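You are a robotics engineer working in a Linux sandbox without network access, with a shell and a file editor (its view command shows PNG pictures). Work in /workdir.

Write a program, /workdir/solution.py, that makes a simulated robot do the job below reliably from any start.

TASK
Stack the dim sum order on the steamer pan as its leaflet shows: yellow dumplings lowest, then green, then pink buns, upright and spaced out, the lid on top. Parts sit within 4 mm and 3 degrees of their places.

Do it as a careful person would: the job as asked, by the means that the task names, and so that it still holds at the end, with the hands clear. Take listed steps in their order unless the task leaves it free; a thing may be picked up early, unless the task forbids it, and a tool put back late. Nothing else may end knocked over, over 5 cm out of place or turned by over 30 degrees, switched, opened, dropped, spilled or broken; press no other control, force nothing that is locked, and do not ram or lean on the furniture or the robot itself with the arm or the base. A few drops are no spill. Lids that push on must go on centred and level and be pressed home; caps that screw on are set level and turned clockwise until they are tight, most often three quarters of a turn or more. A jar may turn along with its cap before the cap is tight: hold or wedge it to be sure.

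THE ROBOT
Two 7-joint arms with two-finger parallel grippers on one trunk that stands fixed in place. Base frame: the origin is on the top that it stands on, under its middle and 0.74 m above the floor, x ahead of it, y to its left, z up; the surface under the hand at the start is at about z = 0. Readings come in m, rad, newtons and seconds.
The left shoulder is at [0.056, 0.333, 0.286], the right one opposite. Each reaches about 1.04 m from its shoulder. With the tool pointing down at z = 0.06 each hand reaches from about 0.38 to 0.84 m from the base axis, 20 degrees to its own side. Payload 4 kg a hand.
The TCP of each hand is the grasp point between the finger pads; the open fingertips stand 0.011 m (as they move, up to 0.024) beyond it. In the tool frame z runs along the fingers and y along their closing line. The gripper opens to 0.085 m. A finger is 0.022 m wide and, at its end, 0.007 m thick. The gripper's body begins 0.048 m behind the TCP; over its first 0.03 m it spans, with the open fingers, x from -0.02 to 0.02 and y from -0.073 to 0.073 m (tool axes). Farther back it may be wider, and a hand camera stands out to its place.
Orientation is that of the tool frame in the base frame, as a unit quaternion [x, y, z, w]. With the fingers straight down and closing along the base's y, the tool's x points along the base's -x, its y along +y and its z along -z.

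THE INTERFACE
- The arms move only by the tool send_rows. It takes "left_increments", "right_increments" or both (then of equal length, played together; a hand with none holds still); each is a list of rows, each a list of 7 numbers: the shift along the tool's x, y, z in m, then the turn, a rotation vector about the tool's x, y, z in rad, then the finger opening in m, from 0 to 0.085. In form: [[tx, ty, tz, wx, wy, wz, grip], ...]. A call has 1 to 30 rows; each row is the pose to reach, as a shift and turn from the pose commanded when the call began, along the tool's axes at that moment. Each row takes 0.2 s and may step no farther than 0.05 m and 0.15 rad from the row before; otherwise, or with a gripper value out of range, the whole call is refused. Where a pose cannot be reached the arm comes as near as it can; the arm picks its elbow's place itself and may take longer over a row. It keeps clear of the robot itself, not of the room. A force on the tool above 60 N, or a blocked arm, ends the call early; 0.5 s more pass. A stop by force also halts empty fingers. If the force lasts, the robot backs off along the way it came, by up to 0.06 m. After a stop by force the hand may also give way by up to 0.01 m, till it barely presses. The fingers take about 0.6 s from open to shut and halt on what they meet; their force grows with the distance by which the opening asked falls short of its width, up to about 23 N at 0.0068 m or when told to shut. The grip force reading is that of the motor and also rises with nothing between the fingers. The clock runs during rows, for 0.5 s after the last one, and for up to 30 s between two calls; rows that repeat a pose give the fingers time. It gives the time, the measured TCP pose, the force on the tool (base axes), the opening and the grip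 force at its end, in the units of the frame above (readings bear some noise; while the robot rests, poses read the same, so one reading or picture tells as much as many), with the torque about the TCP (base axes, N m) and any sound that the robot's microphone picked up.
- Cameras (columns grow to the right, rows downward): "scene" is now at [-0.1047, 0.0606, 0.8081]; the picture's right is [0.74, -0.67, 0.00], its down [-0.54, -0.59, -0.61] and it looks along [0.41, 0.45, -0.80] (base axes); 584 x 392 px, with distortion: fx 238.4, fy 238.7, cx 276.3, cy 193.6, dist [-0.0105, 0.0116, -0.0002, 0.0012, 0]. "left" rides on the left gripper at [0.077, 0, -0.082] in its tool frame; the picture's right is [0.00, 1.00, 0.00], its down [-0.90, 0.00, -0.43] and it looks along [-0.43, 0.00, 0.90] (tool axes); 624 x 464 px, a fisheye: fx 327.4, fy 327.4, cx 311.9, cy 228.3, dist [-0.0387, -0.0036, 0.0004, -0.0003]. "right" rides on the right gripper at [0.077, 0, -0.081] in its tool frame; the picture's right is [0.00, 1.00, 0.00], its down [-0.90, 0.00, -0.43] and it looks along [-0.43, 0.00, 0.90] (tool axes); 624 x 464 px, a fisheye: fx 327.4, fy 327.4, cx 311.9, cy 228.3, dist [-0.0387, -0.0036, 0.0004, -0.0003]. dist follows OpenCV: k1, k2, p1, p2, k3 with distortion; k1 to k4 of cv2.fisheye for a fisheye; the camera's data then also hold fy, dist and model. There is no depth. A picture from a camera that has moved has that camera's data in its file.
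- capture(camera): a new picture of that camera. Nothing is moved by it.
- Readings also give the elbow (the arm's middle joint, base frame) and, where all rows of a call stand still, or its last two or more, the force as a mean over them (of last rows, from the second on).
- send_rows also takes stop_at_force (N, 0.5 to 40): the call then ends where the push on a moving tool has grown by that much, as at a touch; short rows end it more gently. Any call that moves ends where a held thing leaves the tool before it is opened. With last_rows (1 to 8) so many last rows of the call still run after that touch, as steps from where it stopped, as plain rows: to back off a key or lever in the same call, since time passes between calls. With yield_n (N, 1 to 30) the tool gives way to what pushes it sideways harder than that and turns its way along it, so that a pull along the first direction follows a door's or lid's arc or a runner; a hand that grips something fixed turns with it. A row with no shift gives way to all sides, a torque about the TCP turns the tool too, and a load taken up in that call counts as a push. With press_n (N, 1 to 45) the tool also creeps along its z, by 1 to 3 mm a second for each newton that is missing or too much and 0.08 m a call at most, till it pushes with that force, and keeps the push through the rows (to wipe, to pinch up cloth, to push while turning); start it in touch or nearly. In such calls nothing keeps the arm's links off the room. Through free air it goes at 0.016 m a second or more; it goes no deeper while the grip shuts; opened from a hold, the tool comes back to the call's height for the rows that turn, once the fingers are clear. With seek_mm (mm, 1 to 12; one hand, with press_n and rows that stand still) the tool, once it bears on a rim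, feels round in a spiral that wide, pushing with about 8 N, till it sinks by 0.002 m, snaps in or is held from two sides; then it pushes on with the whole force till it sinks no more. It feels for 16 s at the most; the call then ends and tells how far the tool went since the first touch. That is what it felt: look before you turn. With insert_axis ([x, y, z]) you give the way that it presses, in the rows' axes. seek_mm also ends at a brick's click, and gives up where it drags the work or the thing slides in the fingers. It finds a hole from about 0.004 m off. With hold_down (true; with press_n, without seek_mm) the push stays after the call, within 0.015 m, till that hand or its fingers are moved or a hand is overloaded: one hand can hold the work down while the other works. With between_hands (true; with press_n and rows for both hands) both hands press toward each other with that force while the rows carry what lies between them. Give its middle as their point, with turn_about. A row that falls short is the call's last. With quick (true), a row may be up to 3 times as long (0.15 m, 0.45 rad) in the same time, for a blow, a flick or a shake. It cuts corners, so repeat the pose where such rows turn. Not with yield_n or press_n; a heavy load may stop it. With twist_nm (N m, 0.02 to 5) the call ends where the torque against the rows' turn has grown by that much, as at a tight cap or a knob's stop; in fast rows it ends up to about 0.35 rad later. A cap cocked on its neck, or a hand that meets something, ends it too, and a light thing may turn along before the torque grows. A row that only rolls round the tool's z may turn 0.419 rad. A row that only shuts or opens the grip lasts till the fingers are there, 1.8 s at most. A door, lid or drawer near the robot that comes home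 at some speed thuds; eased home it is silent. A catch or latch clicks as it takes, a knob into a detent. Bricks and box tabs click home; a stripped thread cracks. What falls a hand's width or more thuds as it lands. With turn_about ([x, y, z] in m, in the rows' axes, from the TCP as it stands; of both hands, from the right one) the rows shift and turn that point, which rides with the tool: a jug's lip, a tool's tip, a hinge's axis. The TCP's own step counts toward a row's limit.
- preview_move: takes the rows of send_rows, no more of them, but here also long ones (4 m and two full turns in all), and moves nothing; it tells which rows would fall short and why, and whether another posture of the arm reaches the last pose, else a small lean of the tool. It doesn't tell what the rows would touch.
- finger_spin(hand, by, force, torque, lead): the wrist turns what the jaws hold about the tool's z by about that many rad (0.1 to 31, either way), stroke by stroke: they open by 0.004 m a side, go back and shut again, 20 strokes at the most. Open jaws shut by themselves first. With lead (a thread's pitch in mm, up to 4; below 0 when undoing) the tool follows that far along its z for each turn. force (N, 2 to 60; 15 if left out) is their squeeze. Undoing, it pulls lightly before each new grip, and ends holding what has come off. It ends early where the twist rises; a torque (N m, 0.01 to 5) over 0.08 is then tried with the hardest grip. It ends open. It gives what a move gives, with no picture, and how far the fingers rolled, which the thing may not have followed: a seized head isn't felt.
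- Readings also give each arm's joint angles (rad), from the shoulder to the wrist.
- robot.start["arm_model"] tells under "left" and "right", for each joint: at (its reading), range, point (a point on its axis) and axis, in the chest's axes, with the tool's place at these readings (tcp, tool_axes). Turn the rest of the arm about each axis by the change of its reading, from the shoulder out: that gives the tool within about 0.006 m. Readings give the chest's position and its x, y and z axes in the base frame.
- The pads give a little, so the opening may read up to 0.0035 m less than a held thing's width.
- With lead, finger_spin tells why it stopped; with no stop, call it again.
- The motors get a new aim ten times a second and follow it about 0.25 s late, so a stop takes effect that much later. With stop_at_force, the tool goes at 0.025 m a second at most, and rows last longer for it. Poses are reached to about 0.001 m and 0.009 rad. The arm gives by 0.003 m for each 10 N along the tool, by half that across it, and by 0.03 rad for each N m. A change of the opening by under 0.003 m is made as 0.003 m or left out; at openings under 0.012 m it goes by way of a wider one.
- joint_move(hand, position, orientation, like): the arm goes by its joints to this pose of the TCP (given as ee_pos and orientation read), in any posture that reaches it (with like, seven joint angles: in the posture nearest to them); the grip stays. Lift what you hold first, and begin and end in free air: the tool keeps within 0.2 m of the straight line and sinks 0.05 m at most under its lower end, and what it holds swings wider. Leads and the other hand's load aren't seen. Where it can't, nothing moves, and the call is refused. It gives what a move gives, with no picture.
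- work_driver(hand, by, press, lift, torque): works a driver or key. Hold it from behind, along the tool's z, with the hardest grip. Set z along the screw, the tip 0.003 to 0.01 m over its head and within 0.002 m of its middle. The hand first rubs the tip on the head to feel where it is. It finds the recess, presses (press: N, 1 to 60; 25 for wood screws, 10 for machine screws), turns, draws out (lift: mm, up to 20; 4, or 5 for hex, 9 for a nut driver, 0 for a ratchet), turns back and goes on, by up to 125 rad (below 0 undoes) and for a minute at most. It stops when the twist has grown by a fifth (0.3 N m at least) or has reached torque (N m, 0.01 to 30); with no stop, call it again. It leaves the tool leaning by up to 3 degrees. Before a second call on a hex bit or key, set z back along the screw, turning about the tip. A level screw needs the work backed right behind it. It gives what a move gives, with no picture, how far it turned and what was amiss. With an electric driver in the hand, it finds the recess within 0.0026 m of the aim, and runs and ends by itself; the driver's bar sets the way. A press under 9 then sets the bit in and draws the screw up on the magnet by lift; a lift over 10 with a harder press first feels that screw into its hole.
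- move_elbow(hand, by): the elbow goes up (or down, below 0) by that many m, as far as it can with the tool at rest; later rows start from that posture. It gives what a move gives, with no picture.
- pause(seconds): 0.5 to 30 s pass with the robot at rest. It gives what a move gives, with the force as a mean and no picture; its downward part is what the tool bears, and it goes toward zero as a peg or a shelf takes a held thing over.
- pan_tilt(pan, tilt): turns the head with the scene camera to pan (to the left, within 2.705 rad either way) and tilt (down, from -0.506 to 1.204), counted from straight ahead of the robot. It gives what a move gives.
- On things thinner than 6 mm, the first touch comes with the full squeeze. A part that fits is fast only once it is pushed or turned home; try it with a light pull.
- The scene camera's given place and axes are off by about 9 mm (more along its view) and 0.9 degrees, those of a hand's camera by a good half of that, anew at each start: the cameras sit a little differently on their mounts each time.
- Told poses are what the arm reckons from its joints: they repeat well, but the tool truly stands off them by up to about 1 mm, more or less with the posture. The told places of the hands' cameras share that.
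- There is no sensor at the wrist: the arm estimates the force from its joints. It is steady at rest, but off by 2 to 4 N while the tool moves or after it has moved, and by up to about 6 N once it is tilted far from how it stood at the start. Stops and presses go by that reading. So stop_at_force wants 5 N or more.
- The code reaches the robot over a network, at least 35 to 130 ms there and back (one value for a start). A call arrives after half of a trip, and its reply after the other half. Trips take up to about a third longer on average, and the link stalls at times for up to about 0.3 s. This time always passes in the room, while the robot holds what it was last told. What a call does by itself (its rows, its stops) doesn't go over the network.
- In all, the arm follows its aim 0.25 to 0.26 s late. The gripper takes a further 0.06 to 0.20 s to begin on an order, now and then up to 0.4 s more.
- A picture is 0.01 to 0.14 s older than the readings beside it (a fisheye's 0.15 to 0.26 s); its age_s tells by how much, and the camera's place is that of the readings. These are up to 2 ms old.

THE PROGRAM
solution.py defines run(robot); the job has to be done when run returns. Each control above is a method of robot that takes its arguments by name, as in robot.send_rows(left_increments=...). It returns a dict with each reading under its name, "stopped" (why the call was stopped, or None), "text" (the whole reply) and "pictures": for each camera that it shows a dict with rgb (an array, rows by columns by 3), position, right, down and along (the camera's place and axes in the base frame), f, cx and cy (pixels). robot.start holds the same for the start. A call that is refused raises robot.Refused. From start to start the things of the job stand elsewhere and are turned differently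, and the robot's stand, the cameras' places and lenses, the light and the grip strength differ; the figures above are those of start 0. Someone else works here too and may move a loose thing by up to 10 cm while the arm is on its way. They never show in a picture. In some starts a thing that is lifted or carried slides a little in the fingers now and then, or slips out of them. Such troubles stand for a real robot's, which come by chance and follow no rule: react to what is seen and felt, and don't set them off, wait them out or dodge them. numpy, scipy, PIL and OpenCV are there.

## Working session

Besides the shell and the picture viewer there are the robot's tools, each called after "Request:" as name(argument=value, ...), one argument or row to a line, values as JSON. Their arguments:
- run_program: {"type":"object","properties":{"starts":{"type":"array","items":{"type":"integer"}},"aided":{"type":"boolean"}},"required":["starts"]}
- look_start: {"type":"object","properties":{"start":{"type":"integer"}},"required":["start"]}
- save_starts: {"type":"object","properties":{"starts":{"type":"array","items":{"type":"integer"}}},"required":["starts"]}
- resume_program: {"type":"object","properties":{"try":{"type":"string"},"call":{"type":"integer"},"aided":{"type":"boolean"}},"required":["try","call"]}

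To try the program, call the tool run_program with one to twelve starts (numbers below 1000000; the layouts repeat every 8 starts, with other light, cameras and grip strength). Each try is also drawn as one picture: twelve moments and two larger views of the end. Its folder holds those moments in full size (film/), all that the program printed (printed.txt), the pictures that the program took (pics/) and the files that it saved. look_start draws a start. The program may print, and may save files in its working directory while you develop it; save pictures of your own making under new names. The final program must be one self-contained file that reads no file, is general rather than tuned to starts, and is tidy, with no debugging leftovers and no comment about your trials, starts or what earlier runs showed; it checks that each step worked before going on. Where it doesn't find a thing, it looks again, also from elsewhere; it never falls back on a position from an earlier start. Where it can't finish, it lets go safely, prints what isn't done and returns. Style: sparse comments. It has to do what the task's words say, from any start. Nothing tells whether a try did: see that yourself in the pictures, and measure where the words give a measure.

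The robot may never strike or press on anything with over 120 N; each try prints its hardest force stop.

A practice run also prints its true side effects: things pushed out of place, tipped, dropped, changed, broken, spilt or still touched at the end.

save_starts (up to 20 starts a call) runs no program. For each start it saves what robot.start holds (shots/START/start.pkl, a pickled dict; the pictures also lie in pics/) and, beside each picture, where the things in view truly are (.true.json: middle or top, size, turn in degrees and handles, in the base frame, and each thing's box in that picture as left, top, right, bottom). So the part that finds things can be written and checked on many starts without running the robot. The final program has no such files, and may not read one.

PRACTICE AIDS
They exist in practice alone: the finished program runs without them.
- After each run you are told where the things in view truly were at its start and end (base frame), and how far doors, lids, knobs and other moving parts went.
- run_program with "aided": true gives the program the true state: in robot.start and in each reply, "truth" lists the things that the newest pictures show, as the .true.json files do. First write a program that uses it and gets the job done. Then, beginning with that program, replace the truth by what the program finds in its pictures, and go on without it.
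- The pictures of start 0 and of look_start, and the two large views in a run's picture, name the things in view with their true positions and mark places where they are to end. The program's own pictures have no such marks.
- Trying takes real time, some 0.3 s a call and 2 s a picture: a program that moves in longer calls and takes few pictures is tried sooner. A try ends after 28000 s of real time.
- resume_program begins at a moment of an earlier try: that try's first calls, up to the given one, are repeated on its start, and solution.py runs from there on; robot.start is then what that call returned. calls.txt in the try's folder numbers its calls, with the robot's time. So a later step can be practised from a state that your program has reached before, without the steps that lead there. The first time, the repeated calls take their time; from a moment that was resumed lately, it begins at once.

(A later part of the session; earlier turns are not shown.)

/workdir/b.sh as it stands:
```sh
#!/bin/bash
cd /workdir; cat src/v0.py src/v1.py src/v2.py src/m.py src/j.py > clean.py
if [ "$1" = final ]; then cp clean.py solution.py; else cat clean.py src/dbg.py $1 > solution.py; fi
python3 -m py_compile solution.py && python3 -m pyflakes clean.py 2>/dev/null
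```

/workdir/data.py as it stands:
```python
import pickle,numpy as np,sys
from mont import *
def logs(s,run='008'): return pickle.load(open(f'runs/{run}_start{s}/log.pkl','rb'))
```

```bash
cd /workdir && cat src/v2.py
```

```text
# Sizes in m. A part's place is the middle of its rim; a dumpling's is the middle of its foot.
BOARD_TOP, TRAY_FLOOR = 0.012, 0.016
NEST, SLATS_BELOW_RIM, WALL_RADIUS = 0.007, 0.044, 0.0708
PAN = Rim('pan', 0.040, 0.0, (0.0819, 0.0, LIGHT, 1), (0.0688, -0.001, LIGHT, -1))
BASKET = Rim('basket', 0.056, 0.0, (0.0753, -0.0024, BAMBOO, 1), (0.0678, 0.0, LIGHT, -1))
LID = Rim('lid', 0.0205, 0.040, (0.0765, 0.0, BAMBOO, 1))
YELLOW = Dumpling('yellow', 0.0314,
                  (YELLOWNESS, [(13.3, 0), (15.9, 6), (16.4, 13), (16.6, 26.3), (12.3, 29.5)]),
                  (FILLING, [(12.4, 27.5), (12.2, 29.5)]), (-GREENNESS, [(4.2, 31.5), (3.6, 33)]))
GREEN = Dumpling('green', 0.0371,
                 (GREENNESS, [(12, 0), (16.7, 4), (19.3, 9), (19.2, 14), (17.5, 19), (12, 24), (6, 31)]),
                 (LIGHT, [(4.9, 32)]))
PINK = Dumpling('pink', 0.0409,
                (-GREENNESS, [(12, 0), (18.7, 4), (20.9, 10), (20.8, 16), (18.8, 22), (14, 28), (6, 34)]))
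ORDER = ((YELLOW, (45, 135, 225, 315)), (GREEN, (90, 210, 330)), (PINK, (90, 210, 330)))
SLOT_RADIUS = 0.0343


def annulus(inner, outer, step):
    n = int(np.ceil(outer / step))
    y, x = np.mgrid[-n:n + 1, -n:n + 1] * step
    r = np.hypot(x, y)
    weight = ((r >= inner) & (r <= outer)).astype(np.float32)
    return weight / weight.sum(), x / np.maximum(r, step), y / np.maximum(r, step)


def spread(image, kernel):
    return cv2.filter2D(image.astype(np.float32), -1, kernel.astype(np.float32), borderType=cv2.BORDER_CONSTANT)


def peaks(score, least, apart):
    score = score.copy()
    while score.max() > least:
        row, column = np.unravel_index(score.argmax(), score.shape)
        yield row, column, float(score[row, column])
        cv2.circle(score, (int(column), int(row)), int(apart), 0, -1)


def hues(colour):
    """Masks of the pixels that are tan or yellow, green and pink."""
    r, g, b = np.moveaxis(colour, -1, 0)
    level = colour.max(-1) + 10
    green, warm = colour @ GREENNESS / level, ((r + g) / 2 - b) / level
    is_green = (green > 0.12) & (g > 1.04 * r)
    is_pink = (green < -0.1) & (b > g - 0.02 * level) & (b > 0.3 * r)
    is_tan = (warm > 0.14) & (g > 0.55 * r) & ~is_green & ~is_pink
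    return {name: mask & (level > 45) for name, mask in (('yellow', is_tan), ('green', is_green), ('pink', is_pink))}


def roundness(colour, free, step, circles):
    """For each place in a plan, how much of these circles about it shows as an edge: 0 to 1."""
    level = cv2.GaussianBlur(colour.max(2), (0, 0), 3) + 30
    score = 0
    for radius, _, channel, sign in circles:
        image = cv2.GaussianBlur((colour @ np.atleast_2d(channel).mean(0)).astype(np.float32), (0, 0), 1)
        gy, gx = np.gradient(image) / level
        weight = free / (np.hypot(gx, gy) + 0.01)
        band, x, y = annulus(radius - 0.75 * step, radius + 0.75 * step, step)
        fall = -sign * (spread(gx * weight, band * x) + spread(gy * weight, band * y))
        score = score + fall / np.maximum(spread(free, band), 0.6) / len(circles)
    return score


def spot_rims(view, shape, around, half, least=0.4, step=0.002):
    """Rough places on the level of around where the picture shows this rim, best first."""
    points, colour, free = view.plan(around, half + 0.09, step)
    disc = annulus(0, 0.065, step)[0]
    tan = spread(hues(colour)['yellow'] & free, disc) / np.maximum(spread(free, disc), 0.1)
    score = roundness(colour, free, step, shape.circles) * (tan < 0.35 if shape is PAN else tan > 0.2)
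    score *= np.abs(points - around).max(2) <= half
    return [points[i, j] for i, j, _ in peaks(score, least, 0.06 / step)]


def grain(view, centre, axes, periods, angles):
    """Direction and strength of the stripes in a disc, given as periods at angles to that direction."""
    ticks = np.arange(-56, 57) * 0.001
    x, y = np.meshgrid(ticks, ticks)
    colour, free = view.sample(centre + np.stack([x, y, 0 * x], -1) @ axes.T)
    weight = (np.clip(1.5 - 1.5 * (x * x + y * y) / 0.056 ** 2, 0, 1) * free).astype(np.float32)
    image = np.log(colour @ np.array([0.25, 0.25, 0.5], np.float32) + 20)
    image -= cv2.GaussianBlur(image * weight, (0, 0), 7) / (cv2.GaussianBlur(weight, (0, 0), 7) + 1e-6)
    spectrum = np.abs(np.fft.fftshift(np.fft.fft2(image * weight, (512, 512)))) / max(weight.sum(), 1500)
    directions = np.arange(0, np.pi, 0.002)
    strength = 1
    for period, angle in zip(periods, angles):
        radii = 0.512 / period * np.array([0.96, 1, 1.04])[:, None, None]
        u, v = np.moveaxis(256 + radii * heading(directions + angle)[:, :2], -1, 0)
        strength = strength * np.sqrt(np.abs(map_coordinates(spectrum, [v, u], order=3).max(0)))
    return float(directions[strength.argmax()]), float(strength.max()), float(np.median(strength))


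def slats(fit):
    """Direction of a basket's slats, or None where it shows none."""
    angle, peak, usual = grain(fit.view, fit.centre - SLATS_BELOW_RIM * fit.axes[:, 2], fit.axes,
                               (0.016, 0.008), (np.pi / 2, np.pi / 2))
    return bearing(fit.axes @ heading(angle)) if peak > max(0.03, 4 * usual) else None


def handle(fit):
    """Direction of the lid's handle: that line of the weave along which the weave is hidden."""
    angle, peak, usual = grain(fit.view, fit.centre + 0.008 * fit.axes[:, 2], fit.axes,
                               (0.0147, 0.0147), (np.pi / 4, -np.pi / 4))
    if peak < max(0.008, 2.5 * usual):
        return None

    def weave(direction):
        along, across = heading(direction), heading(direction + np.pi / 2)
        local = (np.linspace(-0.026, 0.026, 53)[:, None, None] * along
                 + np.linspace(-0.0025, 0.0025, 5)[:, None] * across + 0.035 * UP)
        colour, free = fit.view.sample(fit.centre + local @ fit.axes.T)
        image = gaussian_filter1d(np.log(colour.sum(2) + colour[..., 2] + 60), 1.0, axis=0)
        ripple = (image - gaussian_filter1d(image, 5.0, axis=0))[free]
        return np.abs(ripple).mean() if ripple.size else 1.0

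    return bearing(fit.axes @ heading(min((angle, angle + np.pi / 2), key=weave)))


def spot_food(view, around, half, step=0.0015):
    """Rough places (kind, foot) of what looks like dumplings on the level of around."""
    points, colour, free = view.plan(around + 0.029 * UP, half, step)
    score = roundness(colour, free, step, [(0.0123, 0, FILLING, 1)])
    found = [(YELLOW, at(points[i, j], around[2])) for i, j, _ in peaks(score, 0.5, 0.02 / step)]
    points, colour, free = view.plan(around + 0.014 * UP, half, step)
    masks = hues(colour)
    for kind in (YELLOW, GREEN, PINK):
        mask = masks[kind.name] & free
        inside, outside = annulus(0, 0.9 * kind.radius, step)[0], annulus(0.026, 0.031, step)[0]
        score = (spread(mask, inside) / np.maximum(spread(free, inside), 0.6)
                 - spread(mask, outside) / np.maximum(spread(free, outside), 0.3))
        if kind is not YELLOW:
            edge = roundness(colour, free, step, [(kind.radius, 0, kind.bodies[0][0], 1)])
            score = np.maximum(score, edge * (spread(mask, inside) > 0.1))
        found += [(kind, at(points[i, j], around[2]))
                  for i, j, _ in peaks(cv2.GaussianBlur(score, (0, 0), 1), 0.45, 0.027 / step)]
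    return found


class Thing:
    """A part or dumpling as last seen."""

    def __init__(self, shape, centre, yaw=0.0, axes=np.eye(3), upright=True, fit=None):
        self.shape, self.centre, self.yaw, self.axes = shape, np.array(centre, float), yaw, axes
        self.upright, self.fit = upright, fit

    def solid(self):
        """The thing as an upright tube: x, y, inner radius, outer radius, top."""
        if isinstance(self.shape, Dumpling):
            return [*self.centre[:2], -1, self.shape.radius, self.centre[2] + self.shape.height]
        return [*self.centre[:2], -1, self.shape.radius + 0.001, self.centre[2] + self.shape.above]


def measure_part(view, shape, guess, loose=False, axes=np.eye(3), reaches=(0.005, 0.0025, 0.0012), least=0.55):
    fit = Fit(view, shape, guess, reaches, axes, loose)
    if fit.support < least or fit.visible < 0.35:
        return None
    yaw = {BASKET: slats, LID: handle}.get(shape, lambda _: 0.0)(fit)
    return None if yaw is None else Thing(shape, fit.centre, yaw, fit.axes, fit=fit)


def find_parts(view, around, half, shapes=(PAN, BASKET, LID), least=0.5):
    """The pan, baskets and lid that stand on the board."""
    found = []
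    for shape in shapes:
        for guess in spot_rims(view, shape, at(around, BOARD_TOP + shape.below), half, 0.45):
            thing = measure_part(view, shape, guess, least=least)
            if thing and all(flat(thing.centre, other.centre) > 0.1 for other in found):
                found.append(thing)
    return found


def find_food(view, around, half, guesses=()):
    """The dumplings that stand upright on the level of around."""
    found = []
    for kind, guess in [*guesses, *spot_food(view, around, half)]:
        fit = Fit(view, kind, guess, (0.005, 0.003, 0.0015))
        good = fit.visible > 0.55 and fit.support > 0.55 and (kind is PINK or fit.marks > 0.5)
        if good and all(flat(fit.centre, other.centre) > 0.02 for other in found):
            found.append(Thing(kind, fit.centre, fit=fit))
    return found


def calibrate(views):
    """How the camera sits off its told place, from rims that several pictures share."""
    mount = np.zeros(6)
    fits = [thing.fit for view in views for thing in find_parts(view, view.position, 0.3, least=0.25)]
    for reaches in ((0.004, 0.002), (0.002, 0.0012), None):
        marks, seen = [], []
        for fit in fits:
            same = [i for i, m in enumerate(marks) if m.shape is fit.shape and flat(m.centre, fit.centre) < 0.05]
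            seen.append(same[0] if same else len(marks))
            marks += [] if same else [fit]

        def residual(x):
            errors = []
            for fit, i in zip(fits, seen):
                fit.view.set_mount(x[:6])
                errors.append(misfit(fit.view, fit.edges, at(x[6 + 2 * i:], fit.centre[2]), np.eye(3)))
            return np.concatenate(errors + [np.tile(x[:6] / 0.012, 200)])

        if len(fits) < len(marks) + 3:
            return None
        x = np.concatenate([mount] + [m.centre[:2] for m in marks])
        x = least_squares(residual, x, loss='cauchy', f_scale=1.0, x_scale=0.001, ftol=1e-5).x
        mount, error = x[:6], np.median(np.abs(residual(x)[:-1200]))
        if reaches:
            fits = [Fit(fit.view, fit.shape, at(x[6 + 2 * i:], fit.centre[2]), reaches) for fit, i in zip(fits, seen)]
            fits = [fit for fit in fits if fit.support > 0.6]
    return mount if error < 0.7 else None
```

```bash
cd /workdir && cat src/m.py src/dbg.py
```

```text
class Trouble(Exception):
    pass


def level(yaw):
    """Tool axes with the fingers straight down and the tool's x toward yaw."""
    x = heading(yaw)
    down = np.broadcast_to(-UP, x.shape)
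    return np.stack([x, np.cross(down, x), down], -1)


def pose(yaw, tilt=0.0):
    """As level, with the fingertips leaning by tilt toward the tool's x."""
    tilt = np.asarray(tilt, float)
    return level(yaw) @ turn(np.stack([0 * tilt, tilt, 0 * tilt], -1))


def swing(start, end):
    """The shortest rotation vector from one direction to another."""
    axis = np.cross(start, end)
    size = np.linalg.norm(axis)
    return axis / max(size, 1e-9) * np.arctan2(size, np.dot(start, end))


def yaw_and_lean(axes):
    lean = swing(-UP, axes[:, 2])
    upright = turn(-lean) @ axes
    return bearing(upright[:, 0]), upright.T @ lean


def fingertip(opening):
    """How far the fingertips stand beyond the TCP."""
    return np.sqrt(0.057 ** 2 - (opening / 2 - 0.005) ** 2) - 0.0325


def hand_balls(opening):
    """Balls (x, y, z, radius) that fill the hand, in the tool frame."""
    gap, tip = opening / 2, fingertip(opening)
    finger = [(x, gap + r, tip - back, r) for x in (-0.007, 0.007)
              for back, r in ((0.004, 0.004), (0.014, 0.0045), (0.026, 0.007))]
    finger += [(0, gap + 0.01, tip - 0.045, 0.016), (0, 0.03 + 0.55 * gap, -0.06, 0.021)]
    body = [(0, 0, -0.1, 0.045), (0, 0, -0.17, 0.048), (0, 0, -0.25, 0.048), (0.08, 0, -0.097, 0.03)]
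    return np.array(finger + [(x, -y, z, r) for x, y, z, r in finger] + body)


def clearance(positions, axes, balls, solids):
    """The least distance from the balls to the solids, for each pose."""
    if not len(solids):
        return np.ones(len(positions))
    x, y, inner, outer, top = np.array(solids).T
    centres = (positions[:, None] + balls[:, :3] @ np.swapaxes(axes, -1, -2))[..., None, :]
    away = np.hypot(centres[..., 0] - x, centres[..., 1] - y)
    beside, above = np.maximum(away - outer, inner - away), centres[..., 2] - top
    gap = np.hypot(np.maximum(beside, 0), np.maximum(above, 0)) + np.minimum(np.maximum(beside, above), 0)
    return (gap - balls[:, 3:]).min((1, 2))


class Arm:
    UPPER, FORE, HAND = 0.421, 0.314, 0.3095

    def __init__(self, robot, side, state):
        self.robot, self.side, self.state = robot, side, state
        self.sign = 1 if side == 'left' else -1
        self.shoulder = np.array(state['chest position']) + [0.056, 0.333 * self.sign, 0]
        self.grip = min(self.reading('opening'), 0.085)
        self.gain = self.mount = None

    def reading(self, name):
        return self.state[f'{self.side}_{name}']

    @property
    def position(self):
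        return np.array(self.reading('ee_pos'))

    @property
    def axes(self):
        return Rotation.from_quat(self.reading('orientation')).as_matrix()

    def posture(self, positions, axes):
        """Stretch of the arm, its elbow's highest place, and the wrist's bend and twist there."""
        line = positions - self.HAND * axes[..., 2] - self.shoulder
        stretch = np.linalg.norm(line, axis=-1, keepdims=True)
        line = line / stretch
        above = UP - line * line[..., 2:]
        above /= np.linalg.norm(above, axis=-1, keepdims=True)
        along = np.minimum((self.UPPER ** 2 + stretch ** 2 - self.FORE ** 2) / (2 * stretch), self.UPPER)
        elbow = line * along + above * np.sqrt(self.UPPER ** 2 - along ** 2)
        forearm = np.einsum('...i,...ij->...j', line * stretch - elbow, axes)
        bend = np.arctan2(np.hypot(forearm[..., 0], forearm[..., 1]), forearm[..., 2])
        return stretch[..., 0], self.shoulder + elbow, bend, np.arctan2(forearm[..., 1], forearm[..., 0])

    def strain(self, positions, axes):
        """How awkward each pose is for the arm: about 1 if tiring, above 100 if out of reach."""
        stretch, _, bend, twist = self.posture(positions, axes)
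        twist = np.abs(twist)
        beyond = (stretch > 0.722) | (stretch < 0.26) | (twist > 2.8) | (bend > 1.95) | (bend < 0.25)
        return (np.maximum(stretch - 0.66, 0) / 0.025) ** 2 + np.maximum(twist - 1.8, 0) ** 2 + 1000.0 * beyond

    def path(self, position, axes, step=0.04):
        """Poses from here to there: round the shoulder, never through the wrist's stop, eased at both ends."""
        ends = []
        for p, r in ((self.position, self.axes), (position, axes)):
            yaw, lean = yaw_and_lean(r)
            ends.append([bearing(p - self.shoulder), flat(p, self.shoulder), p[2], yaw, *lean])
        first, last = np.array(ends)
        change = last - first
        change[0] = wrap(change[0])
        twisting = float(self.posture(position, axes)[3]) + self.sign * self.reading('joint angles')[6]
        change[3] = change[0] + twisting + wrap(change[3] - change[0] - twisting)
        length = np.linalg.norm([change[0] * max(first[1], last[1]), change[1], change[2]])
        count = max(length / step, np.linalg.norm(change[3:]) / 0.135, 0.01)
        weights = np.ones(int(np.ceil(count)))
        if count > 0.7:
            weights = np.concatenate([[0.3, 0.7], np.ones(max(int(np.ceil(count - 2)), 0)), [0.7, 0.3]])
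        way = first + np.cumsum(weights)[:, None] / weights.sum() * change
        positions = self.shoulder * [1, 1, 0] + heading(way[:, 0]) * way[:, 1:2] + way[:, 2:3] * UP
        return positions, level(way[:, 3]) @ turn(way[:, 4:])

    def rows(self, positions, axes):
        shifts = (positions - self.position) @ self.axes
        turns = Rotation.from_matrix(self.axes.T @ axes).as_rotvec()
        return np.column_stack([shifts, turns, np.full(len(shifts), self.grip)]).tolist()

    def send(self, rows, **options):
        self.state.update(self.robot.send_rows(**{f'{self.side}_increments': rows}, **options))
        stopped = self.state['stopped'] or ''
        if 'limit' in stopped or 'blocked' in stopped:
            raise Trouble(stopped)
        return stopped

    def go(self, position, axes=None, step=0.04, within=0.0015):
        position, axes = np.array(position, float), self.axes if axes is None else axes
        tries = 0
        while tries < 4:
            miss = np.linalg.norm(position - self.position)
            skew = Rotation.from_matrix(self.axes.T @ axes).magnitude()
            if miss < (within if tries else within / 4) and skew < 8 * within:
                return
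            positions, frames = self.path(position, axes, step)
            self.send(self.rows(positions[:22], frames[:22]))
            tries += 1 if len(positions) <= 22 else 0.25
        if np.linalg.norm(position - self.position) > 0.004:
            raise Trouble(f'the {self.side} hand cannot reach {np.round(position, 3)}')

    def touch(self, position, force, step=0.002):
        """Creeps toward position; tells whether the tool met something."""
        count = int(np.clip(np.ceil(np.linalg.norm(position - self.position) / step), 1, 30))
        positions = np.linspace(self.position, position, count + 1)[1:]
        return 'force' in self.send(self.rows(positions, np.stack([self.axes] * count)), stop_at_force=force)

    def set_grip(self, opening, rows=2):
        self.grip = float(np.clip(opening, 0, 0.085))
        for _ in range(3):
            if not self.send([[0.0] * 6 + [self.grip]] * rows):
                return

    def raise_elbow(self):
        highest = self.posture(self.position, self.axes)[1]
        if np.linalg.norm(highest - self.reading('elbow')) > 0.07:
            rise = float(highest[2] - self.reading('elbow')[2])
            try:
                self.state.update(self.robot.move_elbow(hand=self.side, by=max(rise, 0) + 0.02))
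            except self.robot.Refused:
                pass

    def view(self):
        self.state.update(self.robot.capture(camera=self.side))
        view = View(self.state['pictures'][self.side], self.gain, self.mount)
        view.hide_fingers(self.position, self.axes, self.reading('opening'))
        self.gain = view.gain
        return view


import pickle, traceback, time as _time
LOG=[]; TR={}
def _name(t): return {'pork':'yellow','chive':'green','peach':'pink'}.get(t['name'].split()[0],t['name'].split()[-1])
def _r(x,k=1000,n=1): return np.round(np.array(x,float)*k,n).tolist()
def _truth(state,name,p):
    c=[t for t in state.get('truth') or [] if _name(t)==name]
    if not c: return None
    off={'basket':.028,'lid':-.0095,'pan':.02}
    P=lambda t:np.array(t['centre'])+UP*off.get(name,-t['size'][2]/2)
    t=min(c,key=lambda t:np.linalg.norm(P(t)-p))
    return 'true-est %s yaw %s tilt %s'%(_r(P(t)-p),t['yaw'],t['tilt'])
def _wrap(cls,name,fn):
    old=getattr(cls,name)
    def new(self,*a,**k):
        r=old(self,*a,**k); fn(self,r,*a,**k); return r
    setattr(cls,name,new)
OUT=[]
def _p(self,*a): OUT.append(' '.join(map(str,('%6.1f'%self.state['time_s'],*a))))
def _view(self,v):
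    import sys
    who=sys._getframe(2).f_code.co_name+'/'+sys._getframe(3).f_code.co_name
    pic={k:x for k,x in v.picture.items() if k!='rgb'}; pic['png']=cv2.imencode('.png',np.asarray(v.picture['rgb']))[1]
    LOG.append((who,pic,self.state.get('truth'),(self.position,self.axes),self.reading('opening'),self.state['time_s'],self.mount,self.gain))
_wrap(Arm,'view',_view)
def _send(self,r,rows,**k):
    hi=self.posture(self.position,self.axes)[1]; d=np.linalg.norm(hi-self.reading('elbow')); TR['elbow']=max(TR.get('elbow',0),d); TR['calls']=TR.get('calls',0)+1
    if r and 'changed' not in r and not ('held thing' in r and not any(rows[0][:6])): _p(self,'STOP',r[:70],'rows',len(rows),'grip',_r(self.grip),_r(self.reading('opening')))
    if 'short' in self.state['text'] or 'fell' in self.state['text']: _p(self,'SHORT',[l for l in self.state['text'].split('\n') if 'short' in l or 'fell' in l][0][:200])
    snd=[l for l in self.state['text'].split('\n') if 'sound' in l.lower() or 'thud' in l]
    if snd: _p(self,'SOUND',snd[0][:120])
_wrap(Arm,'send',_send)
_re=Arm.raise_elbow
def _raise(self):
    d=lambda:np.linalg.norm(self.posture(self.position,self.axes)[1]-self.reading('elbow'))
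    a,t,p=d(),self.state['time_s'],self.position; _re(self)
    if a>.07 and (d()>.07 or a>.13 or np.linalg.norm(p-self.position)>.002): _p(self,'elbow',self.side,_r([a,d()],n=0),'dt %.1f'%(self.state['time_s']-t),'shift',_r(self.position-p),_r(self.reading('joint angles'),1,2))
Arm.raise_elbow=_raise
_wrap(Job,'tune_camera',lambda s,r,*a:_p(s,'mount',s.arm.side,_r(s.arm.mount),len(s.loose)))
_wrap(Job,'survey',lambda s,r:_p(s,'survey dir %.1f'%np.degrees(s.direction),'pan',_r(s.stack[0].centre),len(s.loose),'pics',len(LOG)))
_wrap(Job,'pick_part',lambda s,r,p:r is None and _p(s,'pick failed',p.shape.name))
_wrap(Job,'stack_part',lambda s,r,sh:_p(s,'STACKED',sh.name,_r(s.stack[-1].centre-s.stack[0].centre),'%.1f'%np.degrees(wrap(s.stack[-1].yaw-s.direction,np.pi)),_truth(s.state,sh.name,s.stack[-1].centre)))
_wrap(Arm,'touch',lambda s,r,p,f,*a:f<10 and s.position[2]-p[2]>.0055 and _p(s,'touch',r,_r(s.position-p),s.reading('contact_force')))
_mp=measure_part
def measure_part(view,shape,guess,loose=False,*a,**k):
    r=_mp(view,shape,guess,loose,*a,**k)
    if loose and (r is None or np.linalg.norm(r.centre-guess)>.003 or r.axes[2,2]<.9992): _p(TR['job'],'  loose',shape.name,r and (_r(r.centre-guess),_r(r.axes[:2,2],57.3),round(float(np.degrees(r.yaw)%180),1),'s%.2f'%r.fit.support),r and _truth(TR['job'].state,shape.name,r.centre))
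    return r
_wrap(Job,'move_dumpling',lambda s,r,f,an,ins,sq:(r!='set' or f in ins) and _p(s,f.shape.name,r,'from',_r(f.centre,n=0),'tilt %.2f'%np.arccos(min(1,-s.arm.axes[2,2])),'sq',sq,'stray' if f in ins else ''))
_ho=Job.holds
def _holds(s,view,kind,grip):
    r=_ho(s,view,kind,grip); t=_truth(s.state,kind.name,s.arm.position+s.arm.axes@grip[0])
    if not r or (t and (max(map(abs,eval(t[9:t.index(']')+1])))>2.2 or int(t.split()[-1])>3)): _p(s,'   holds',r,t,'op',_r(s.arm.reading('opening')-kind.width))
    return r
Job.holds=_holds
def _fill(s,r,kind,angles):
    fs=find_food(View_last[0],s.stack[-1].centre-SLATS_BELOW_RIM*UP,.07)
    _p(s,'filled',kind.name,[round(min([flat(f.centre,x) for f in fs]+[.099])*1e3,1) for x in s.slots(angles)],[_truth(s.state,kind.name,x)[9:].split(' yaw')[0] for x in s.slots(angles)] if s.state.get('truth') else '')
View_last=[None]
_wrap(Job,'look_at_stack',lambda s,r:View_last.__setitem__(0,r))
_wrap(Job,'fill',_fill)
_ji=Job.__init__
def _init(s,robot): _ji(s,robot); TR['job']=s
Job.__init__=_init
_run=run
def run(robot):
    try: _run(robot)
    except Exception: print(traceback.format_exc()[-900:])
    open('notes.txt','w').write('\n'.join(OUT)+'\n'); print('end t',TR['job'].state['time_s'],'calls',TR.get('calls'),'pics',len(LOG),'elbow %.3f'%TR.get('elbow',0))
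    pickle.dump(LOG,open('log.pkl','wb'))
```

```bash
cd /workdir && cat src/j.py; cat vis.py
```

```text
HIGH = 0.35
CAMERA = np.array([0.077, 0.0, -0.082])
YAWS = np.radians(np.arange(0, 360, 7.5))


def grid(*values):
    return [v.ravel() for v in np.meshgrid(*values, indexing='ij')]


class Job:
    def __init__(self, robot):
        self.robot, self.state = robot, dict(robot.start)
        self.arms = [Arm(robot, side, self.state) for side in ('left', 'right')]
        self.arm = None
        self.loose, self.stack = [], []
        self.load = self.origin = None
        self.direction = 0.0
        self.todo = 'the whole order'

    # Moving among the things

    def solids(self, *without):
        return [thing.solid() for thing in self.loose + self.stack if thing not in without]

    def balls(self):
        balls = hand_balls(self.arm.grip)
        return balls if self.load is None else np.concatenate([balls, self.load])

    def outside(self, positions, axes, balls):
        """How far the hand reaches, low down, out of the area that the job's things are seen to fill."""
        solids = np.array(self.solids())
        if not len(solids):
            return np.zeros(len(positions))
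        normals = heading(YAWS[::2])[:, :2]
        border = (solids[:, :2] @ normals.T + solids[:, 3:4]).max(0)
        centres = positions[:, None] + balls[:, :3] @ np.swapaxes(axes, -1, -2)
        out = (centres[..., :2] @ normals.T - border).max(-1) + balls[:, 3] - 0.35 * centres[..., 2]
        return np.maximum(out * (centres[..., 2] - balls[:, 3] < 0.3), 0).max(1)

    def cost(self, positions, axes, balls, solids, room=0.02):
        gap = clearance(positions, axes, balls, solids)
        return (self.arm.strain(positions, axes) + 6 * np.maximum(1 - gap / room, 0) ** 2 + 150 * (gap < 0)
                + (self.outside(positions, axes, balls) / 0.025) ** 2)

    def turning(self, positions, axes):
        now = self.arm.posture(self.arm.position, self.arm.axes)[3]
        return 0.25 * np.abs(self.arm.posture(positions, axes)[3] - now)

    def travel(self, position, axes, step=0.04):
        """Up, across above everything on the way, and down."""
        arm = self.arm
        positions, frames = arm.path(position, axes, 0.015)
        lifts = np.arange(min(position[2], arm.position[2]), 0.5, 0.01)
        needed = min(0.018, *clearance(positions[[0, -1]], frames[[0, -1]], self.balls(), self.solids())) - 0.001
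        high = max(position[2], arm.position[2]) >= HIGH - 0.02
        for lift in lifts:
            raised = np.column_stack([positions[:, :2], np.maximum(positions[:, 2], lift)])
            if clearance(raised, frames, self.balls(), self.solids()).min() >= max(needed, 0.008):
                break
        if high and self.outside(raised, frames, self.balls()).max() > 0 or not self.loose + self.stack:
            lift = max(lift, HIGH - 0.02)
        far = flat(position, arm.position) > 0.03
        arm.go(at(arm.position, max(lift, arm.position[2])), step=step, within=0.008)
        if far and flat(position, arm.shoulder) > flat(arm.position, arm.shoulder):
            arm.raise_elbow()
        if lift > position[2] + 0.002:
            arm.go(at(position, lift), axes, step, within=0.008)
        arm.go(position, axes, step)
        if far:
            arm.raise_elbow()

    def look(self, target, height, twist=None, aside=0.0):
        """A picture of target from about height above it, with open fingers."""
        yaws, tilts, heights = grid(YAWS, np.arange(0, 0.81, 0.1), height + np.array([0, 0.03, 0.06, 0.1]))
        axes = pose(yaws, tilts)
        rays = axes @ [-0.24, aside, 0.97]
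        positions = target + rays / rays[:, 2:] * heights[:, None] - axes @ CAMERA
        cost = self.cost(positions, axes, hand_balls(0.085), self.solids()) + 25 * (heights - height)
        cost += 2 * tilts + 8 * np.maximum(tilts - 0.45, 0)
        if twist is None:
            cost += self.turning(positions, axes)
        else:
            cost += 2 * np.abs(self.arm.posture(positions, axes)[3] - twist)
        best = cost.argmin()
        if cost[best] > 100:
            return None
        if clearance(self.arm.position[None], self.arm.axes[None], hand_balls(0.085), self.solids())[0] < 0.01:
            self.arm.go(self.arm.position + 0.04 * UP, within=0.008)
        self.arm.grip = 0.085
        self.travel(positions[best], axes[best])
        return self.arm.view()

    # Finding the things

    def hints(self):
        """Rough places of the job's things in the head camera's pictures."""
        picture = self.robot.start['pictures']['scene']
        for pan in (0.0, 0.9, -0.9, None):
            view, middle = View(picture), np.array([0.4, 0.0, 0.06])
            rims = [c for shape in (BASKET, PAN) for c in spot_rims(view, shape, middle, 0.75, 0.47, 0.004)]
            if rims:
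                food = [c for kind, c in spot_food(view, at(rims[0], TRAY_FLOOR), 0.75, 0.003) if kind is GREEN]
                return [c for c in rims if flat(c, rims[0]) < 0.45] + food
            if pan is not None:
                self.state.update(self.robot.pan_tilt(pan=pan, tilt=0.95))
                picture = self.robot.capture(camera='scene')['pictures']['scene']
        raise Trouble('no basket or pan is in sight')

    def take_arm(self, arm, places):
        """Swings the other arm away from places and works with this one."""
        other = self.arms[arm is self.arms[0]]
        for each in self.arms:
            each.go(at(each.position, max(HIGH, each.position[2])), within=0.008)
        for angle in np.arange(0.8, 1.7, 0.2):
            spot = at(other.shoulder + 0.42 * heading(other.sign * angle), HIGH + 0.03)
            if all(flat(spot, place) > 0.38 for place in places):
                break
        other.go(spot, level(other.sign * angle), within=0.02)
        other.raise_elbow()
        self.arm = arm

    def note(self, things):
        for thing in things:
            near = 0.025 if isinstance(thing.shape, Dumpling) else 0.1
            if all(flat(thing.centre, part.centre) > 0.08 for part in self.stack):
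                self.loose = [old for old in self.loose if isinstance(old.shape, Dumpling) != (near < 0.1)
                              or flat(old.centre, thing.centre) > near] + [thing]

    def note_view(self, view):
        """Notes what lies below the camera, well in view."""
        half = min(0.9 * view.position[2], 0.36)
        self.note(find_parts(view, view.position, half) + find_food(view, at(view.position, TRAY_FLOOR), half))

    def of_kind(self, shape):
        return [thing for thing in self.loose if thing.shape is shape]

    def search(self, wanted, places):
        """Looks down from above places, then farther around, until so many of each shape are known."""
        places, seen = [at(p, 0.05) for p in places], []
        middle = np.mean(places, axis=0)
        places += [middle + r * heading(a) for r in (0.2, 0.36) for a in YAWS[::6]]
        for place in places:
            if all(len(self.of_kind(shape)) >= count for shape, count in wanted.items()):
                return
            if all(flat(place, old) > 0.12 for old in seen) and place[0] > 0.1:
                view = self.look(place, 0.39)
                seen.append(place)
                if view:
                    self.note_view(view)
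        missing = [shape.name for shape, count in wanted.items() if len(self.of_kind(shape)) < count]
        if missing:
            raise Trouble('not found: ' + ', '.join(missing))

    def tune_camera(self, place):
        """Finds the hand camera's mount from pictures of the rims near place."""
        for _ in range(2):
            views = [self.look(at(place, 0.05), 0.39)]
            parts = find_parts(views[0], place, 0.35, least=0.25) if views[0] else []
            if not parts:
                raise Trouble('no rim is in sight of the hand')
            self.note(parts)
            middle = np.mean([part.centre for part in parts], axis=0)
            target = min(parts, key=lambda part: flat(part.centre, middle) - 0.2 * (part.shape is PAN)).centre
            way = 1 if self.arm.posture(self.arm.position, self.arm.axes)[3] > 0 else -1
            for height, twist, aside in ((0.16, 1.9, 0), (0.22, 0, 0.6), (0.22, 0, -0.6), (0.16, -1.9, 0)):
                views.append(self.look(target, height, way * twist, aside))
            views = [view for view in views if view]
            self.arm.mount = calibrate(views)
            if self.arm.mount is not None:
                self.loose = []
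                for view in views:
                    view.set_mount(self.arm.mount)
                    self.note_view(view)
                return
        raise Trouble('the hand camera could not be tuned')

    def survey(self):
        hints = self.hints()
        middle = (np.min(hints, axis=0) + np.max(hints, axis=0)) / 2
        self.take_arm(min(self.arms, key=lambda arm: max(flat(arm.shoulder, c) for c in hints)), hints)
        self.tune_camera(middle)
        wanted = {PAN: 1, BASKET: len(ORDER), LID: 1, **{kind: len(slots) for kind, slots in ORDER}}
        self.search(wanted, sorted(hints, key=lambda c: -flat(c, middle)))
        # The slats lie along the board, whose x runs from the baskets to the food.
        yaws = np.array([basket.yaw for basket in self.of_kind(BASKET)])
        yaw = yaws[np.abs(wrap(yaws[:, None] - yaws, np.pi)).sum(1).argmin()]
        yaw += np.median(wrap(yaws - yaw, np.pi))
        way = (np.mean([t.centre for t in self.loose if isinstance(t.shape, Dumpling)], axis=0)
               - np.mean([t.centre for t in self.of_kind(BASKET)], axis=0))
        self.direction = yaw if way @ heading(yaw) > 0 else yaw + np.pi
        pan = self.of_kind(PAN)[0]
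        self.loose.remove(pan)
        self.stack = [pan]

    def find_top(self, view, half, trust=0.3):
        """Measures the top of the stack anew; tells whether it was seen."""
        top = self.stack[-1]
        guesses = [top.centre] + spot_rims(view, top.shape, top.centre, half)
        for guess in guesses:
            fit = Fit(view, top.shape, guess)
            if fit.support > 0.6 and fit.visible > 0.3:
                shift = (fit.centre - top.centre) * (trust if flat(fit.centre, top.centre) < 0.0025 else 1)
                for thing in self.stack:
                    thing.centre = thing.centre + shift
                return True
        return False

    def look_at_stack(self):
        for height in (0.19, 0.3):
            view = self.look(self.stack[-1].centre, height)
            old = self.stack[-1].centre
            if view and self.find_top(view, 0.13, 0.6):
                if flat(old, self.stack[-1].centre) < 0.02 and height < 0.2:
                    return view
                view = self.look(self.stack[-1].centre, 0.19)
                if view and self.find_top(view, 0.03, 0.6):
                    return view
        raise Trouble('the stack is not in sight')

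    # Baskets and lid

    def seat(self, shape):
        """Where the next part's rim belongs: on the top one, as near the pan's axis as the nesting allows."""
        top = self.stack[-1].centre
        inward = at(self.stack[0].centre - top, 0)
        return top + inward * min(1, 0.001 / (np.linalg.norm(inward) + 1e-9)) + (shape.below - NEST) * UP

    def locate_part(self, shape):
        """The next loose part of this shape, freshly measured."""
        for _ in range(4):
            self.search({shape: 1}, [self.stack[0].centre])
            old = min(self.of_kind(shape), key=lambda thing: flat(thing.centre, self.stack[0].centre))
            view = self.look(old.centre, 0.2)
            self.loose.remove(old)
            found = find_parts(view, old.centre, 0.14, (shape,)) if view else []
            self.note(found)
            for thing in found:
                if thing in self.loose and flat(thing.centre, old.centre) < 0.03:
                    return thing
        raise Trouble(f'no {shape.name} stays in sight')

    def grasps(self, part):
        """Tool poses that pinch a basket's wall or the lid's handle, and the opening to come with."""
        if part.shape is LID:
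            axes = part.axes @ level(part.yaw + np.array([0, np.pi]))
            return np.stack([part.centre + part.axes @ [0, 0, 0.0425]] * 2), axes, 0.04
        yaws, sides = grid(YAWS, np.array([-1, 1]))
        axes = part.axes @ level(yaws)
        return part.centre + axes[:, :, 1] * sides[:, None] * WALL_RADIUS + 0.002 * axes[:, :, 2], axes, 0.03

    def setting(self, part, positions, axes):
        """Tool poses that put part, as held in the given poses, on its seat."""
        change = turn(wrap(self.direction - part.yaw, np.pi) * UP) @ turn(swing(part.axes[:, 2], UP))
        return self.seat(part.shape) + (positions - part.centre) @ change.T, change @ axes

    def hovers(self, part, position, axes):
        """Poses beside a setting pose from which the camera sees the stack past the held part."""
        offset = (part.centre - self.arm.position) @ self.arm.axes
        sides = [np.sign(offset[1])] if part.shape is BASKET else [1, -1]
        return np.array([position + axes @ [-0.045, 0.12 * side, 0] + 0.04 * UP for side in sides])

    def pick_part(self, part):
        """Pinches part; gives its fit as seen in the hand, or None if it is not there."""
        arm = self.arm
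        positions, axes, opening = self.grasps(part)
        ends, end_axes = self.setting(part, positions, axes)
        balls = hand_balls(opening)
        below = [thing for thing in self.stack if flat(thing.centre, part.centre) < 0.05]
        cost = self.cost(positions, axes, balls, self.solids(part, *below)) + self.turning(positions, axes)
        cost += arm.strain(ends + 0.04 * UP, end_axes) + arm.strain(positions + 0.08 * UP, axes)
        cost += 6 * np.linalg.norm((positions - self.stack[0].centre)[:, :2], axis=1)
        best = cost.argmin()
        if cost[best] > 100:
            raise Trouble(f'the {part.shape.name} cannot be reached')
        position, axes = positions[best], axes[best]
        arm.grip = opening
        self.travel(position + 0.045 * UP, axes)
        check = measure_part(arm.view(), part.shape, part.centre, axes=part.axes, least=0.45)
        if not check or flat(check.centre, part.centre) > 0.004:
            return None
        if arm.touch(position, 12, 0.005) and np.linalg.norm(position - arm.position) > 0.004:
            arm.go(arm.position + 0.05 * UP)
            return None
        arm.go(position, axes)
        arm.set_grip(0.0, 3)
        view = arm.view()
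        resting, held = (measure_part(view, part.shape, part.centre, loose, part.axes, least=0.45)
                         for loose in (False, True))
        if not (resting and held and 0.003 < arm.reading('opening') < 0.016):
            arm.set_grip(opening)
            arm.go(arm.position + 0.05 * UP)
            return None
        self.origin = arm.position, arm.axes, opening
        turned = wrap(resting.yaw - part.yaw, np.pi / 2)
        part.centre = arm.position + turn(turned * UP) @ (part.centre - arm.position)
        part.yaw += turned
        held.yaw = part.yaw + wrap(held.yaw - part.yaw, np.pi / 2)
        return held

    def carry_part(self, part, first):
        """Brings the held part to the stack and seats it; tells whether it stayed in the hand."""
        arm, shape = self.arm, part.shape
        period = np.pi if shape is BASKET else np.pi / 2

        def in_tool(thing):
            return (thing.centre - arm.position) @ arm.axes, arm.axes.T @ thing.axes, arm.axes.T @ heading(thing.yaw)

        def in_base(centre, axes, line):
            return Thing(shape, arm.position + arm.axes @ centre, bearing(arm.axes @ line), arm.axes @ axes)

        known, seen = in_tool(part), in_tool(first)
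        now = known
        ring = np.concatenate([(shape.radius - 0.01) * heading(YAWS[::3]), [[0, 0, 0]]]) - (shape.below - 0.01) * UP
        self.load = np.column_stack([known[0] + ring @ known[1].T, np.full(len(ring), 0.01)])
        arm.go(arm.position + 0.03 * UP, step=0.012, within=0.004)
        for attempt in range(4):
            held = in_base(*now)
            position, axes = self.setting(held, arm.position, arm.axes)
            hovers = self.hovers(held, position, axes)
            hovers = np.concatenate([hovers + lift * UP for lift in (0, 0.02, 0.04, 0.06)])
            cost = self.cost(hovers, np.stack([axes] * len(hovers)), self.balls(), self.solids())
            self.travel(hovers[(cost + 10 * hovers[:, 2]).argmin()], axes, 0.03)
            view = arm.view()
            expected = in_base(*now)
            last = measure_part(view, shape, expected.centre, True, expected.axes, (0.012, 0.006, 0.003, 0.0012), 0.45)
            if arm.reading('opening') < 0.002 or last is None:
                return False
            # The two fits in the hand share their bias, so their difference is how the part slid.
            last.yaw = expected.yaw + wrap(last.yaw - expected.yaw, period)
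            centre, frame, line = in_tool(last)
            slide = turn(swing(seen[1][:, 2], frame[:, 2]))
            now = known[0] + centre - seen[0], slide @ known[1], turn(swing(seen[2], line)) @ known[2]
            view.hide_part(last)
            before = self.stack[-1].centre
            if not self.find_top(view, 0.13):
                continue
            if flat(before, self.stack[-1].centre) > 0.015:
                continue
            position, axes = self.setting(in_base(*now), arm.position, arm.axes)
            self.travel(position + 0.027 * UP, axes, 0.025)
            arm.go(position + 0.011 * UP, axes, 0.008, within=0.0006)
            arm.touch(position - 0.003 * UP, 6)
            if arm.position[2] < position[2] + 0.0045 or attempt == 3:
                return True
            arm.go(position + 0.03 * UP, axes, 0.012)
        raise Trouble('the stack is not in sight')

    def stack_part(self, shape):
        part = None
        for attempt in range(8):
            part = part or self.locate_part(shape)
            first = self.pick_part(part)
            if first:
                self.loose = [thing for thing in self.loose if thing is not part]
                placed = self.carry_part(part, first)
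                self.load = self.origin = None
                self.arm.set_grip(0.022 if shape is BASKET else 0.03, 3)
                self.arm.go(self.arm.position + 0.045 * UP, step=0.02, within=0.004)
                if not placed:
                    part = None
                    continue
            elif flat(part.centre, self.stack[0].centre) > 0.05:
                part = None
                continue
            seat = self.seat(shape)
            self.loose = [thing for thing in self.loose if thing is not part] + [Thing(shape, seat)]
            view = self.look(seat, 0.19)
            self.loose.pop()
            part = measure_part(view, shape, seat, True, reaches=(0.012, 0.006, 0.003, 0.0012)) if view else None
            if part is None:
                continue
            if abs(part.centre[2] - seat[2]) < 0.0035 and part.axes[2, 2] > np.cos(0.04):
                part = measure_part(view, shape, at(part.centre, seat[2])) or part
                slack = 1 + 0.1 * attempt
                if (flat(part.centre, self.stack[0].centre) < min(0.0023 * slack, 0.0035)
                        and abs(wrap(part.yaw - self.direction, np.pi)) < np.radians(1.5 * slack)):
                    self.stack.append(part)
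                    return
            self.loose.append(part)
        raise Trouble(f'the {shape.name} does not sit in its place')

    # Dumplings

    def slots(self, angles):
        middle = at((self.stack[0].centre + self.stack[-1].centre) / 2, self.stack[-1].centre[2] - SLATS_BELOW_RIM)
        return middle + SLOT_RADIUS * heading(self.direction + np.radians(angles))

    def basket_solids(self, inside):
        top = self.stack[-1].centre
        wall = [top[0], top[1], 0.067, 0.076, top[2]]
        return [thing.solid() for thing in self.loose + inside] + [wall]

    def pinch(self, kind, foot, axes, drop=0.0):
        """TCP positions that hold a dumpling with the fingertips just above its foot."""
        along = axes[..., 2]
        middle, upright = 0.45 * kind.height, -along[..., 2:]
        tip = 0.0035 + 0.011 * np.sqrt(1 - np.minimum(upright, 1) ** 2)
        return foot + (middle + drop) * UP + along * ((middle - tip) / upright - fingertip(kind.width))

    def plan_dumpling(self, food, slots, inside):
        """The tool's axes at the pick and at the set-down, and the slot's index, with the least cost."""
        kind, tilts = food.shape, np.arange(0, 0.51, 0.05)
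        yaws, leans = grid(YAWS, tilts)
        axes = pose(yaws, leans)
        others = [thing for thing in inside if thing is not food]
        around = self.basket_solids(others) if food in inside else self.solids(food)
        picks = self.pinch(kind, food.centre, axes)
        pick = self.cost(picks, axes, hand_balls(kind.width + 0.012), around, 0.008) + self.turning(picks, axes)
        pick = (pick + self.arm.strain(picks + 0.07 * UP, axes)).reshape(len(YAWS), -1)
        places = []
        for slot in slots:
            sets = self.pinch(kind, slot, axes)
            cost = self.cost(sets, axes, hand_balls(kind.width + 0.008), self.basket_solids(others), 0.008)
            places.append(cost + self.arm.strain(sets + 0.07 * UP, axes) + 0.5 * self.turning(sets, axes))
        place = np.reshape(places, (-1, len(tilts)))
        total = pick.min(0) + place.min(0) + 5 * tilts
        best = total.argmin()
        if total[best] > 100:
            raise Trouble(f'a {kind.name} dumpling cannot be reached')
        index, yaw = divmod(place[:, best].argmin(), len(YAWS))
        return pose(YAWS[pick[:, best].argmin()], tilts[best]), pose(YAWS[yaw], tilts[best]), index

    def holds(self, view, kind, grip):
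        """Whether the picture shows the dumpling between the fingers."""
        foot = self.arm.position + self.arm.axes @ grip[0]
        for slid in (0, 0.005, 0.01):
            fit = Fit(view, kind, foot - slid * UP, (0.005, 0.003, 0.0015), self.arm.axes @ grip[1])
            if fit.support > 0.42 and flat(fit.centre, foot) < 0.012:
                return True
        return False

    def move_dumpling(self, food, angles, inside, squeeze):
        """Takes food to the best of these slots; tells how it went."""
        arm, kind = self.arm, food.shape
        axes, end_axes, index = self.plan_dumpling(food, self.slots(angles), inside)
        arm.grip = kind.width + 0.012
        rise = 0.075 if food in inside else 0.06
        self.travel(self.pinch(kind, food.centre, axes) + rise * UP, axes)
        view = arm.view()
        fit = Fit(view, kind, food.centre, (0.005, 0.003, 0.0015))
        if food not in inside:
            self.loose.remove(food)
            self.note(find_food(view, food.centre, 0.13))
        if fit.support < 0.5 or flat(fit.centre, food.centre) > 0.006:
            return 'moved'
        self.loose = [thing for thing in self.loose if flat(thing.centre, fit.centre) > 0.02]
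        position = self.pinch(kind, fit.centre, axes)
        entry = position - axes[:, 2] * (kind.height + 0.002)
        arm.go(entry, axes, 0.02, within=0.003)
        check = Fit(arm.view(), kind, fit.centre, (0.005, 0.003, 0.0015))
        if check.support < 0.42 or flat(check.centre, fit.centre) > 0.004:
            arm.go(entry + 0.03 * UP, within=0.004)
            self.loose += [] if food in inside else [Thing(kind, fit.centre)]
            return 'moved'
        arm.go(position, axes, 0.012, within=0.0007)
        arm.set_grip(kind.width + 0.0025)
        arm.set_grip(kind.width - squeeze)
        self.origin = position, axes, kind.width + 0.012
        grip = (fit.centre - arm.position) @ arm.axes * [1, 0, 1], arm.axes.T
        arm.go(position + (rise - 0.01) * UP, axes, 0.012, within=0.004)
        if not self.holds(arm.view(), kind, grip):
            self.loose += [] if food in inside else [Thing(kind, fit.centre)]
            return 'missed'
        self.load = np.array([[*(grip[0] + grip[1] @ UP * kind.radius), kind.radius]])
        for _ in range(3):
            slot = self.slots(angles)[index]
            self.travel(slot - end_axes @ grip[0] + 0.068 * UP, end_axes, 0.03)
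            view = arm.view()
            if not self.holds(view, kind, grip):
                return 'lost'
            if self.find_top(view, 0.13) and flat(slot, self.slots(angles)[index]) < 0.005:
                break
        position = self.slots(angles)[index] - end_axes @ grip[0] + 0.0008 * UP
        arm.go(position - end_axes[:, 2] * 0.012, end_axes, 0.015, within=0.0007)
        arm.go(position, end_axes, 0.005, within=0.001)
        arm.set_grip(kind.width + 0.008)
        arm.go(position - end_axes[:, 2] * 0.012 + 0.055 * UP, end_axes, 0.015, within=0.004)
        return 'set'

    def fill(self, kind, angles):
        angles, squeeze, inside = np.array(angles), 0.002, []
        for _ in range(3 * len(angles) + 8):
            slots = self.slots(angles)
            gaps = np.array([[flat(food.centre, slot) for slot in slots] for food in inside]).reshape(-1, len(slots))
            free = ~(gaps < 0.0023).any(0)
            if not free.any():
                return
            strays = [food for food, gap in zip(inside, gaps) if gap.min() >= 0.0023]
            if strays:
                food = strays[0]
                free = np.arange(len(slots)) == np.argmin([flat(food.centre, s) for s in slots] + 1.0 * ~free)
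            else:
                self.search({kind: 1}, [thing.centre for thing in self.loose] + [slots[0]])
                food = max(self.of_kind(kind), key=lambda thing: flat(thing.centre, self.arm.shoulder))
            outcome = self.move_dumpling(food, angles[free], inside, squeeze)
            self.load = self.origin = None
            squeeze = min(squeeze + 0.001 * (outcome == 'missed'), 0.004)
            if outcome in ('set', 'lost') or strays:
                view = self.look_at_stack()
                guesses = [(kind, slot) for slot in self.slots(angles)]
                inside = find_food(view, self.stack[-1].centre - SLATS_BELOW_RIM * UP, 0.07, guesses)
                inside = [thing for thing in inside if flat(thing.centre, self.stack[-1].centre) < 0.06]
        raise Trouble(f'the {kind.name} dumplings are not all in their places')

    # The whole job

    def work(self):
        self.survey()
        for number, (kind, angles) in enumerate(ORDER, 1):
            self.todo = f'basket {number} and all above it'
            self.stack_part(BASKET)
            self.todo = f'the {kind.name} dumplings and all above them'
            self.fill(kind, angles)
        self.todo = 'the lid'
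        self.stack_part(LID)

    def withdraw(self):
        """Puts back what the hand still holds and raises it."""
        if self.origin:
            position, axes, opening = self.origin
            self.travel(position + 0.03 * UP, axes, 0.025)
            self.arm.touch(position, 6)
            self.arm.set_grip(opening)
        if self.arm:
            self.arm.go(at(self.arm.position, max(self.arm.position[2], HIGH)), within=0.02)


def run(robot):
    job = Job(robot)
    try:
        job.work()
        print('The order is stacked.')
    except (Trouble, robot.Refused) as trouble:
        print(f'Not done: {job.todo} ({trouble}).')
    try:
        job.withdraw()
    except (Trouble, robot.Refused):
        print('The hand could not be raised.')
for f in ('v0','v1','v2'): exec(open(f'src/{f}.py').read())
from data import *
import time
np.set_printoptions(precision=4,suppress=True,linewidth=170)
def mk(l,gain=None,mount=None):
    tag,c,tr,(p,R),op=l
    v=View(c,gain,mount); v.hide_fingers(p,R,op); return v
NAME={'pork':'yellow','chive':'green','peach':'pink'}
def tname(t): return NAME.get(t['name'].split()[0],t['name'].split()[-1])
def rl(run):
    L=pickle.load(open(f'runs/{run}/log.pkl','rb')); out=[]
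    for who,pic,tr,(p,R),op,t,mount,gain in L:
        pic=dict(pic); pic['rgb']=cv2.imdecode(pic.pop('png'),1); out.append(dict(who=who,pic=pic,truth=tr,p=p,R=R,op=op,t=t,mount=mount,gain=gain))
    return out
def vw(l,mount=None):
    v=View(l['pic'],l['gain'],l['mount'] if mount is None else mount); v.hide_fingers(l['p'],l['R'],l['op']); return v
def show(L,idx,n=4,sc=.75,name='v/a.png'): mont([lab(L[i]['pic']['rgb'],'%d %s %.0f'%(i,L[i]['who'],L[i]['t'])) for i in idx],n,name,sc)
```

```bash
cd /workdir && ./b.sh && echo built
```

```text
(no output)
```

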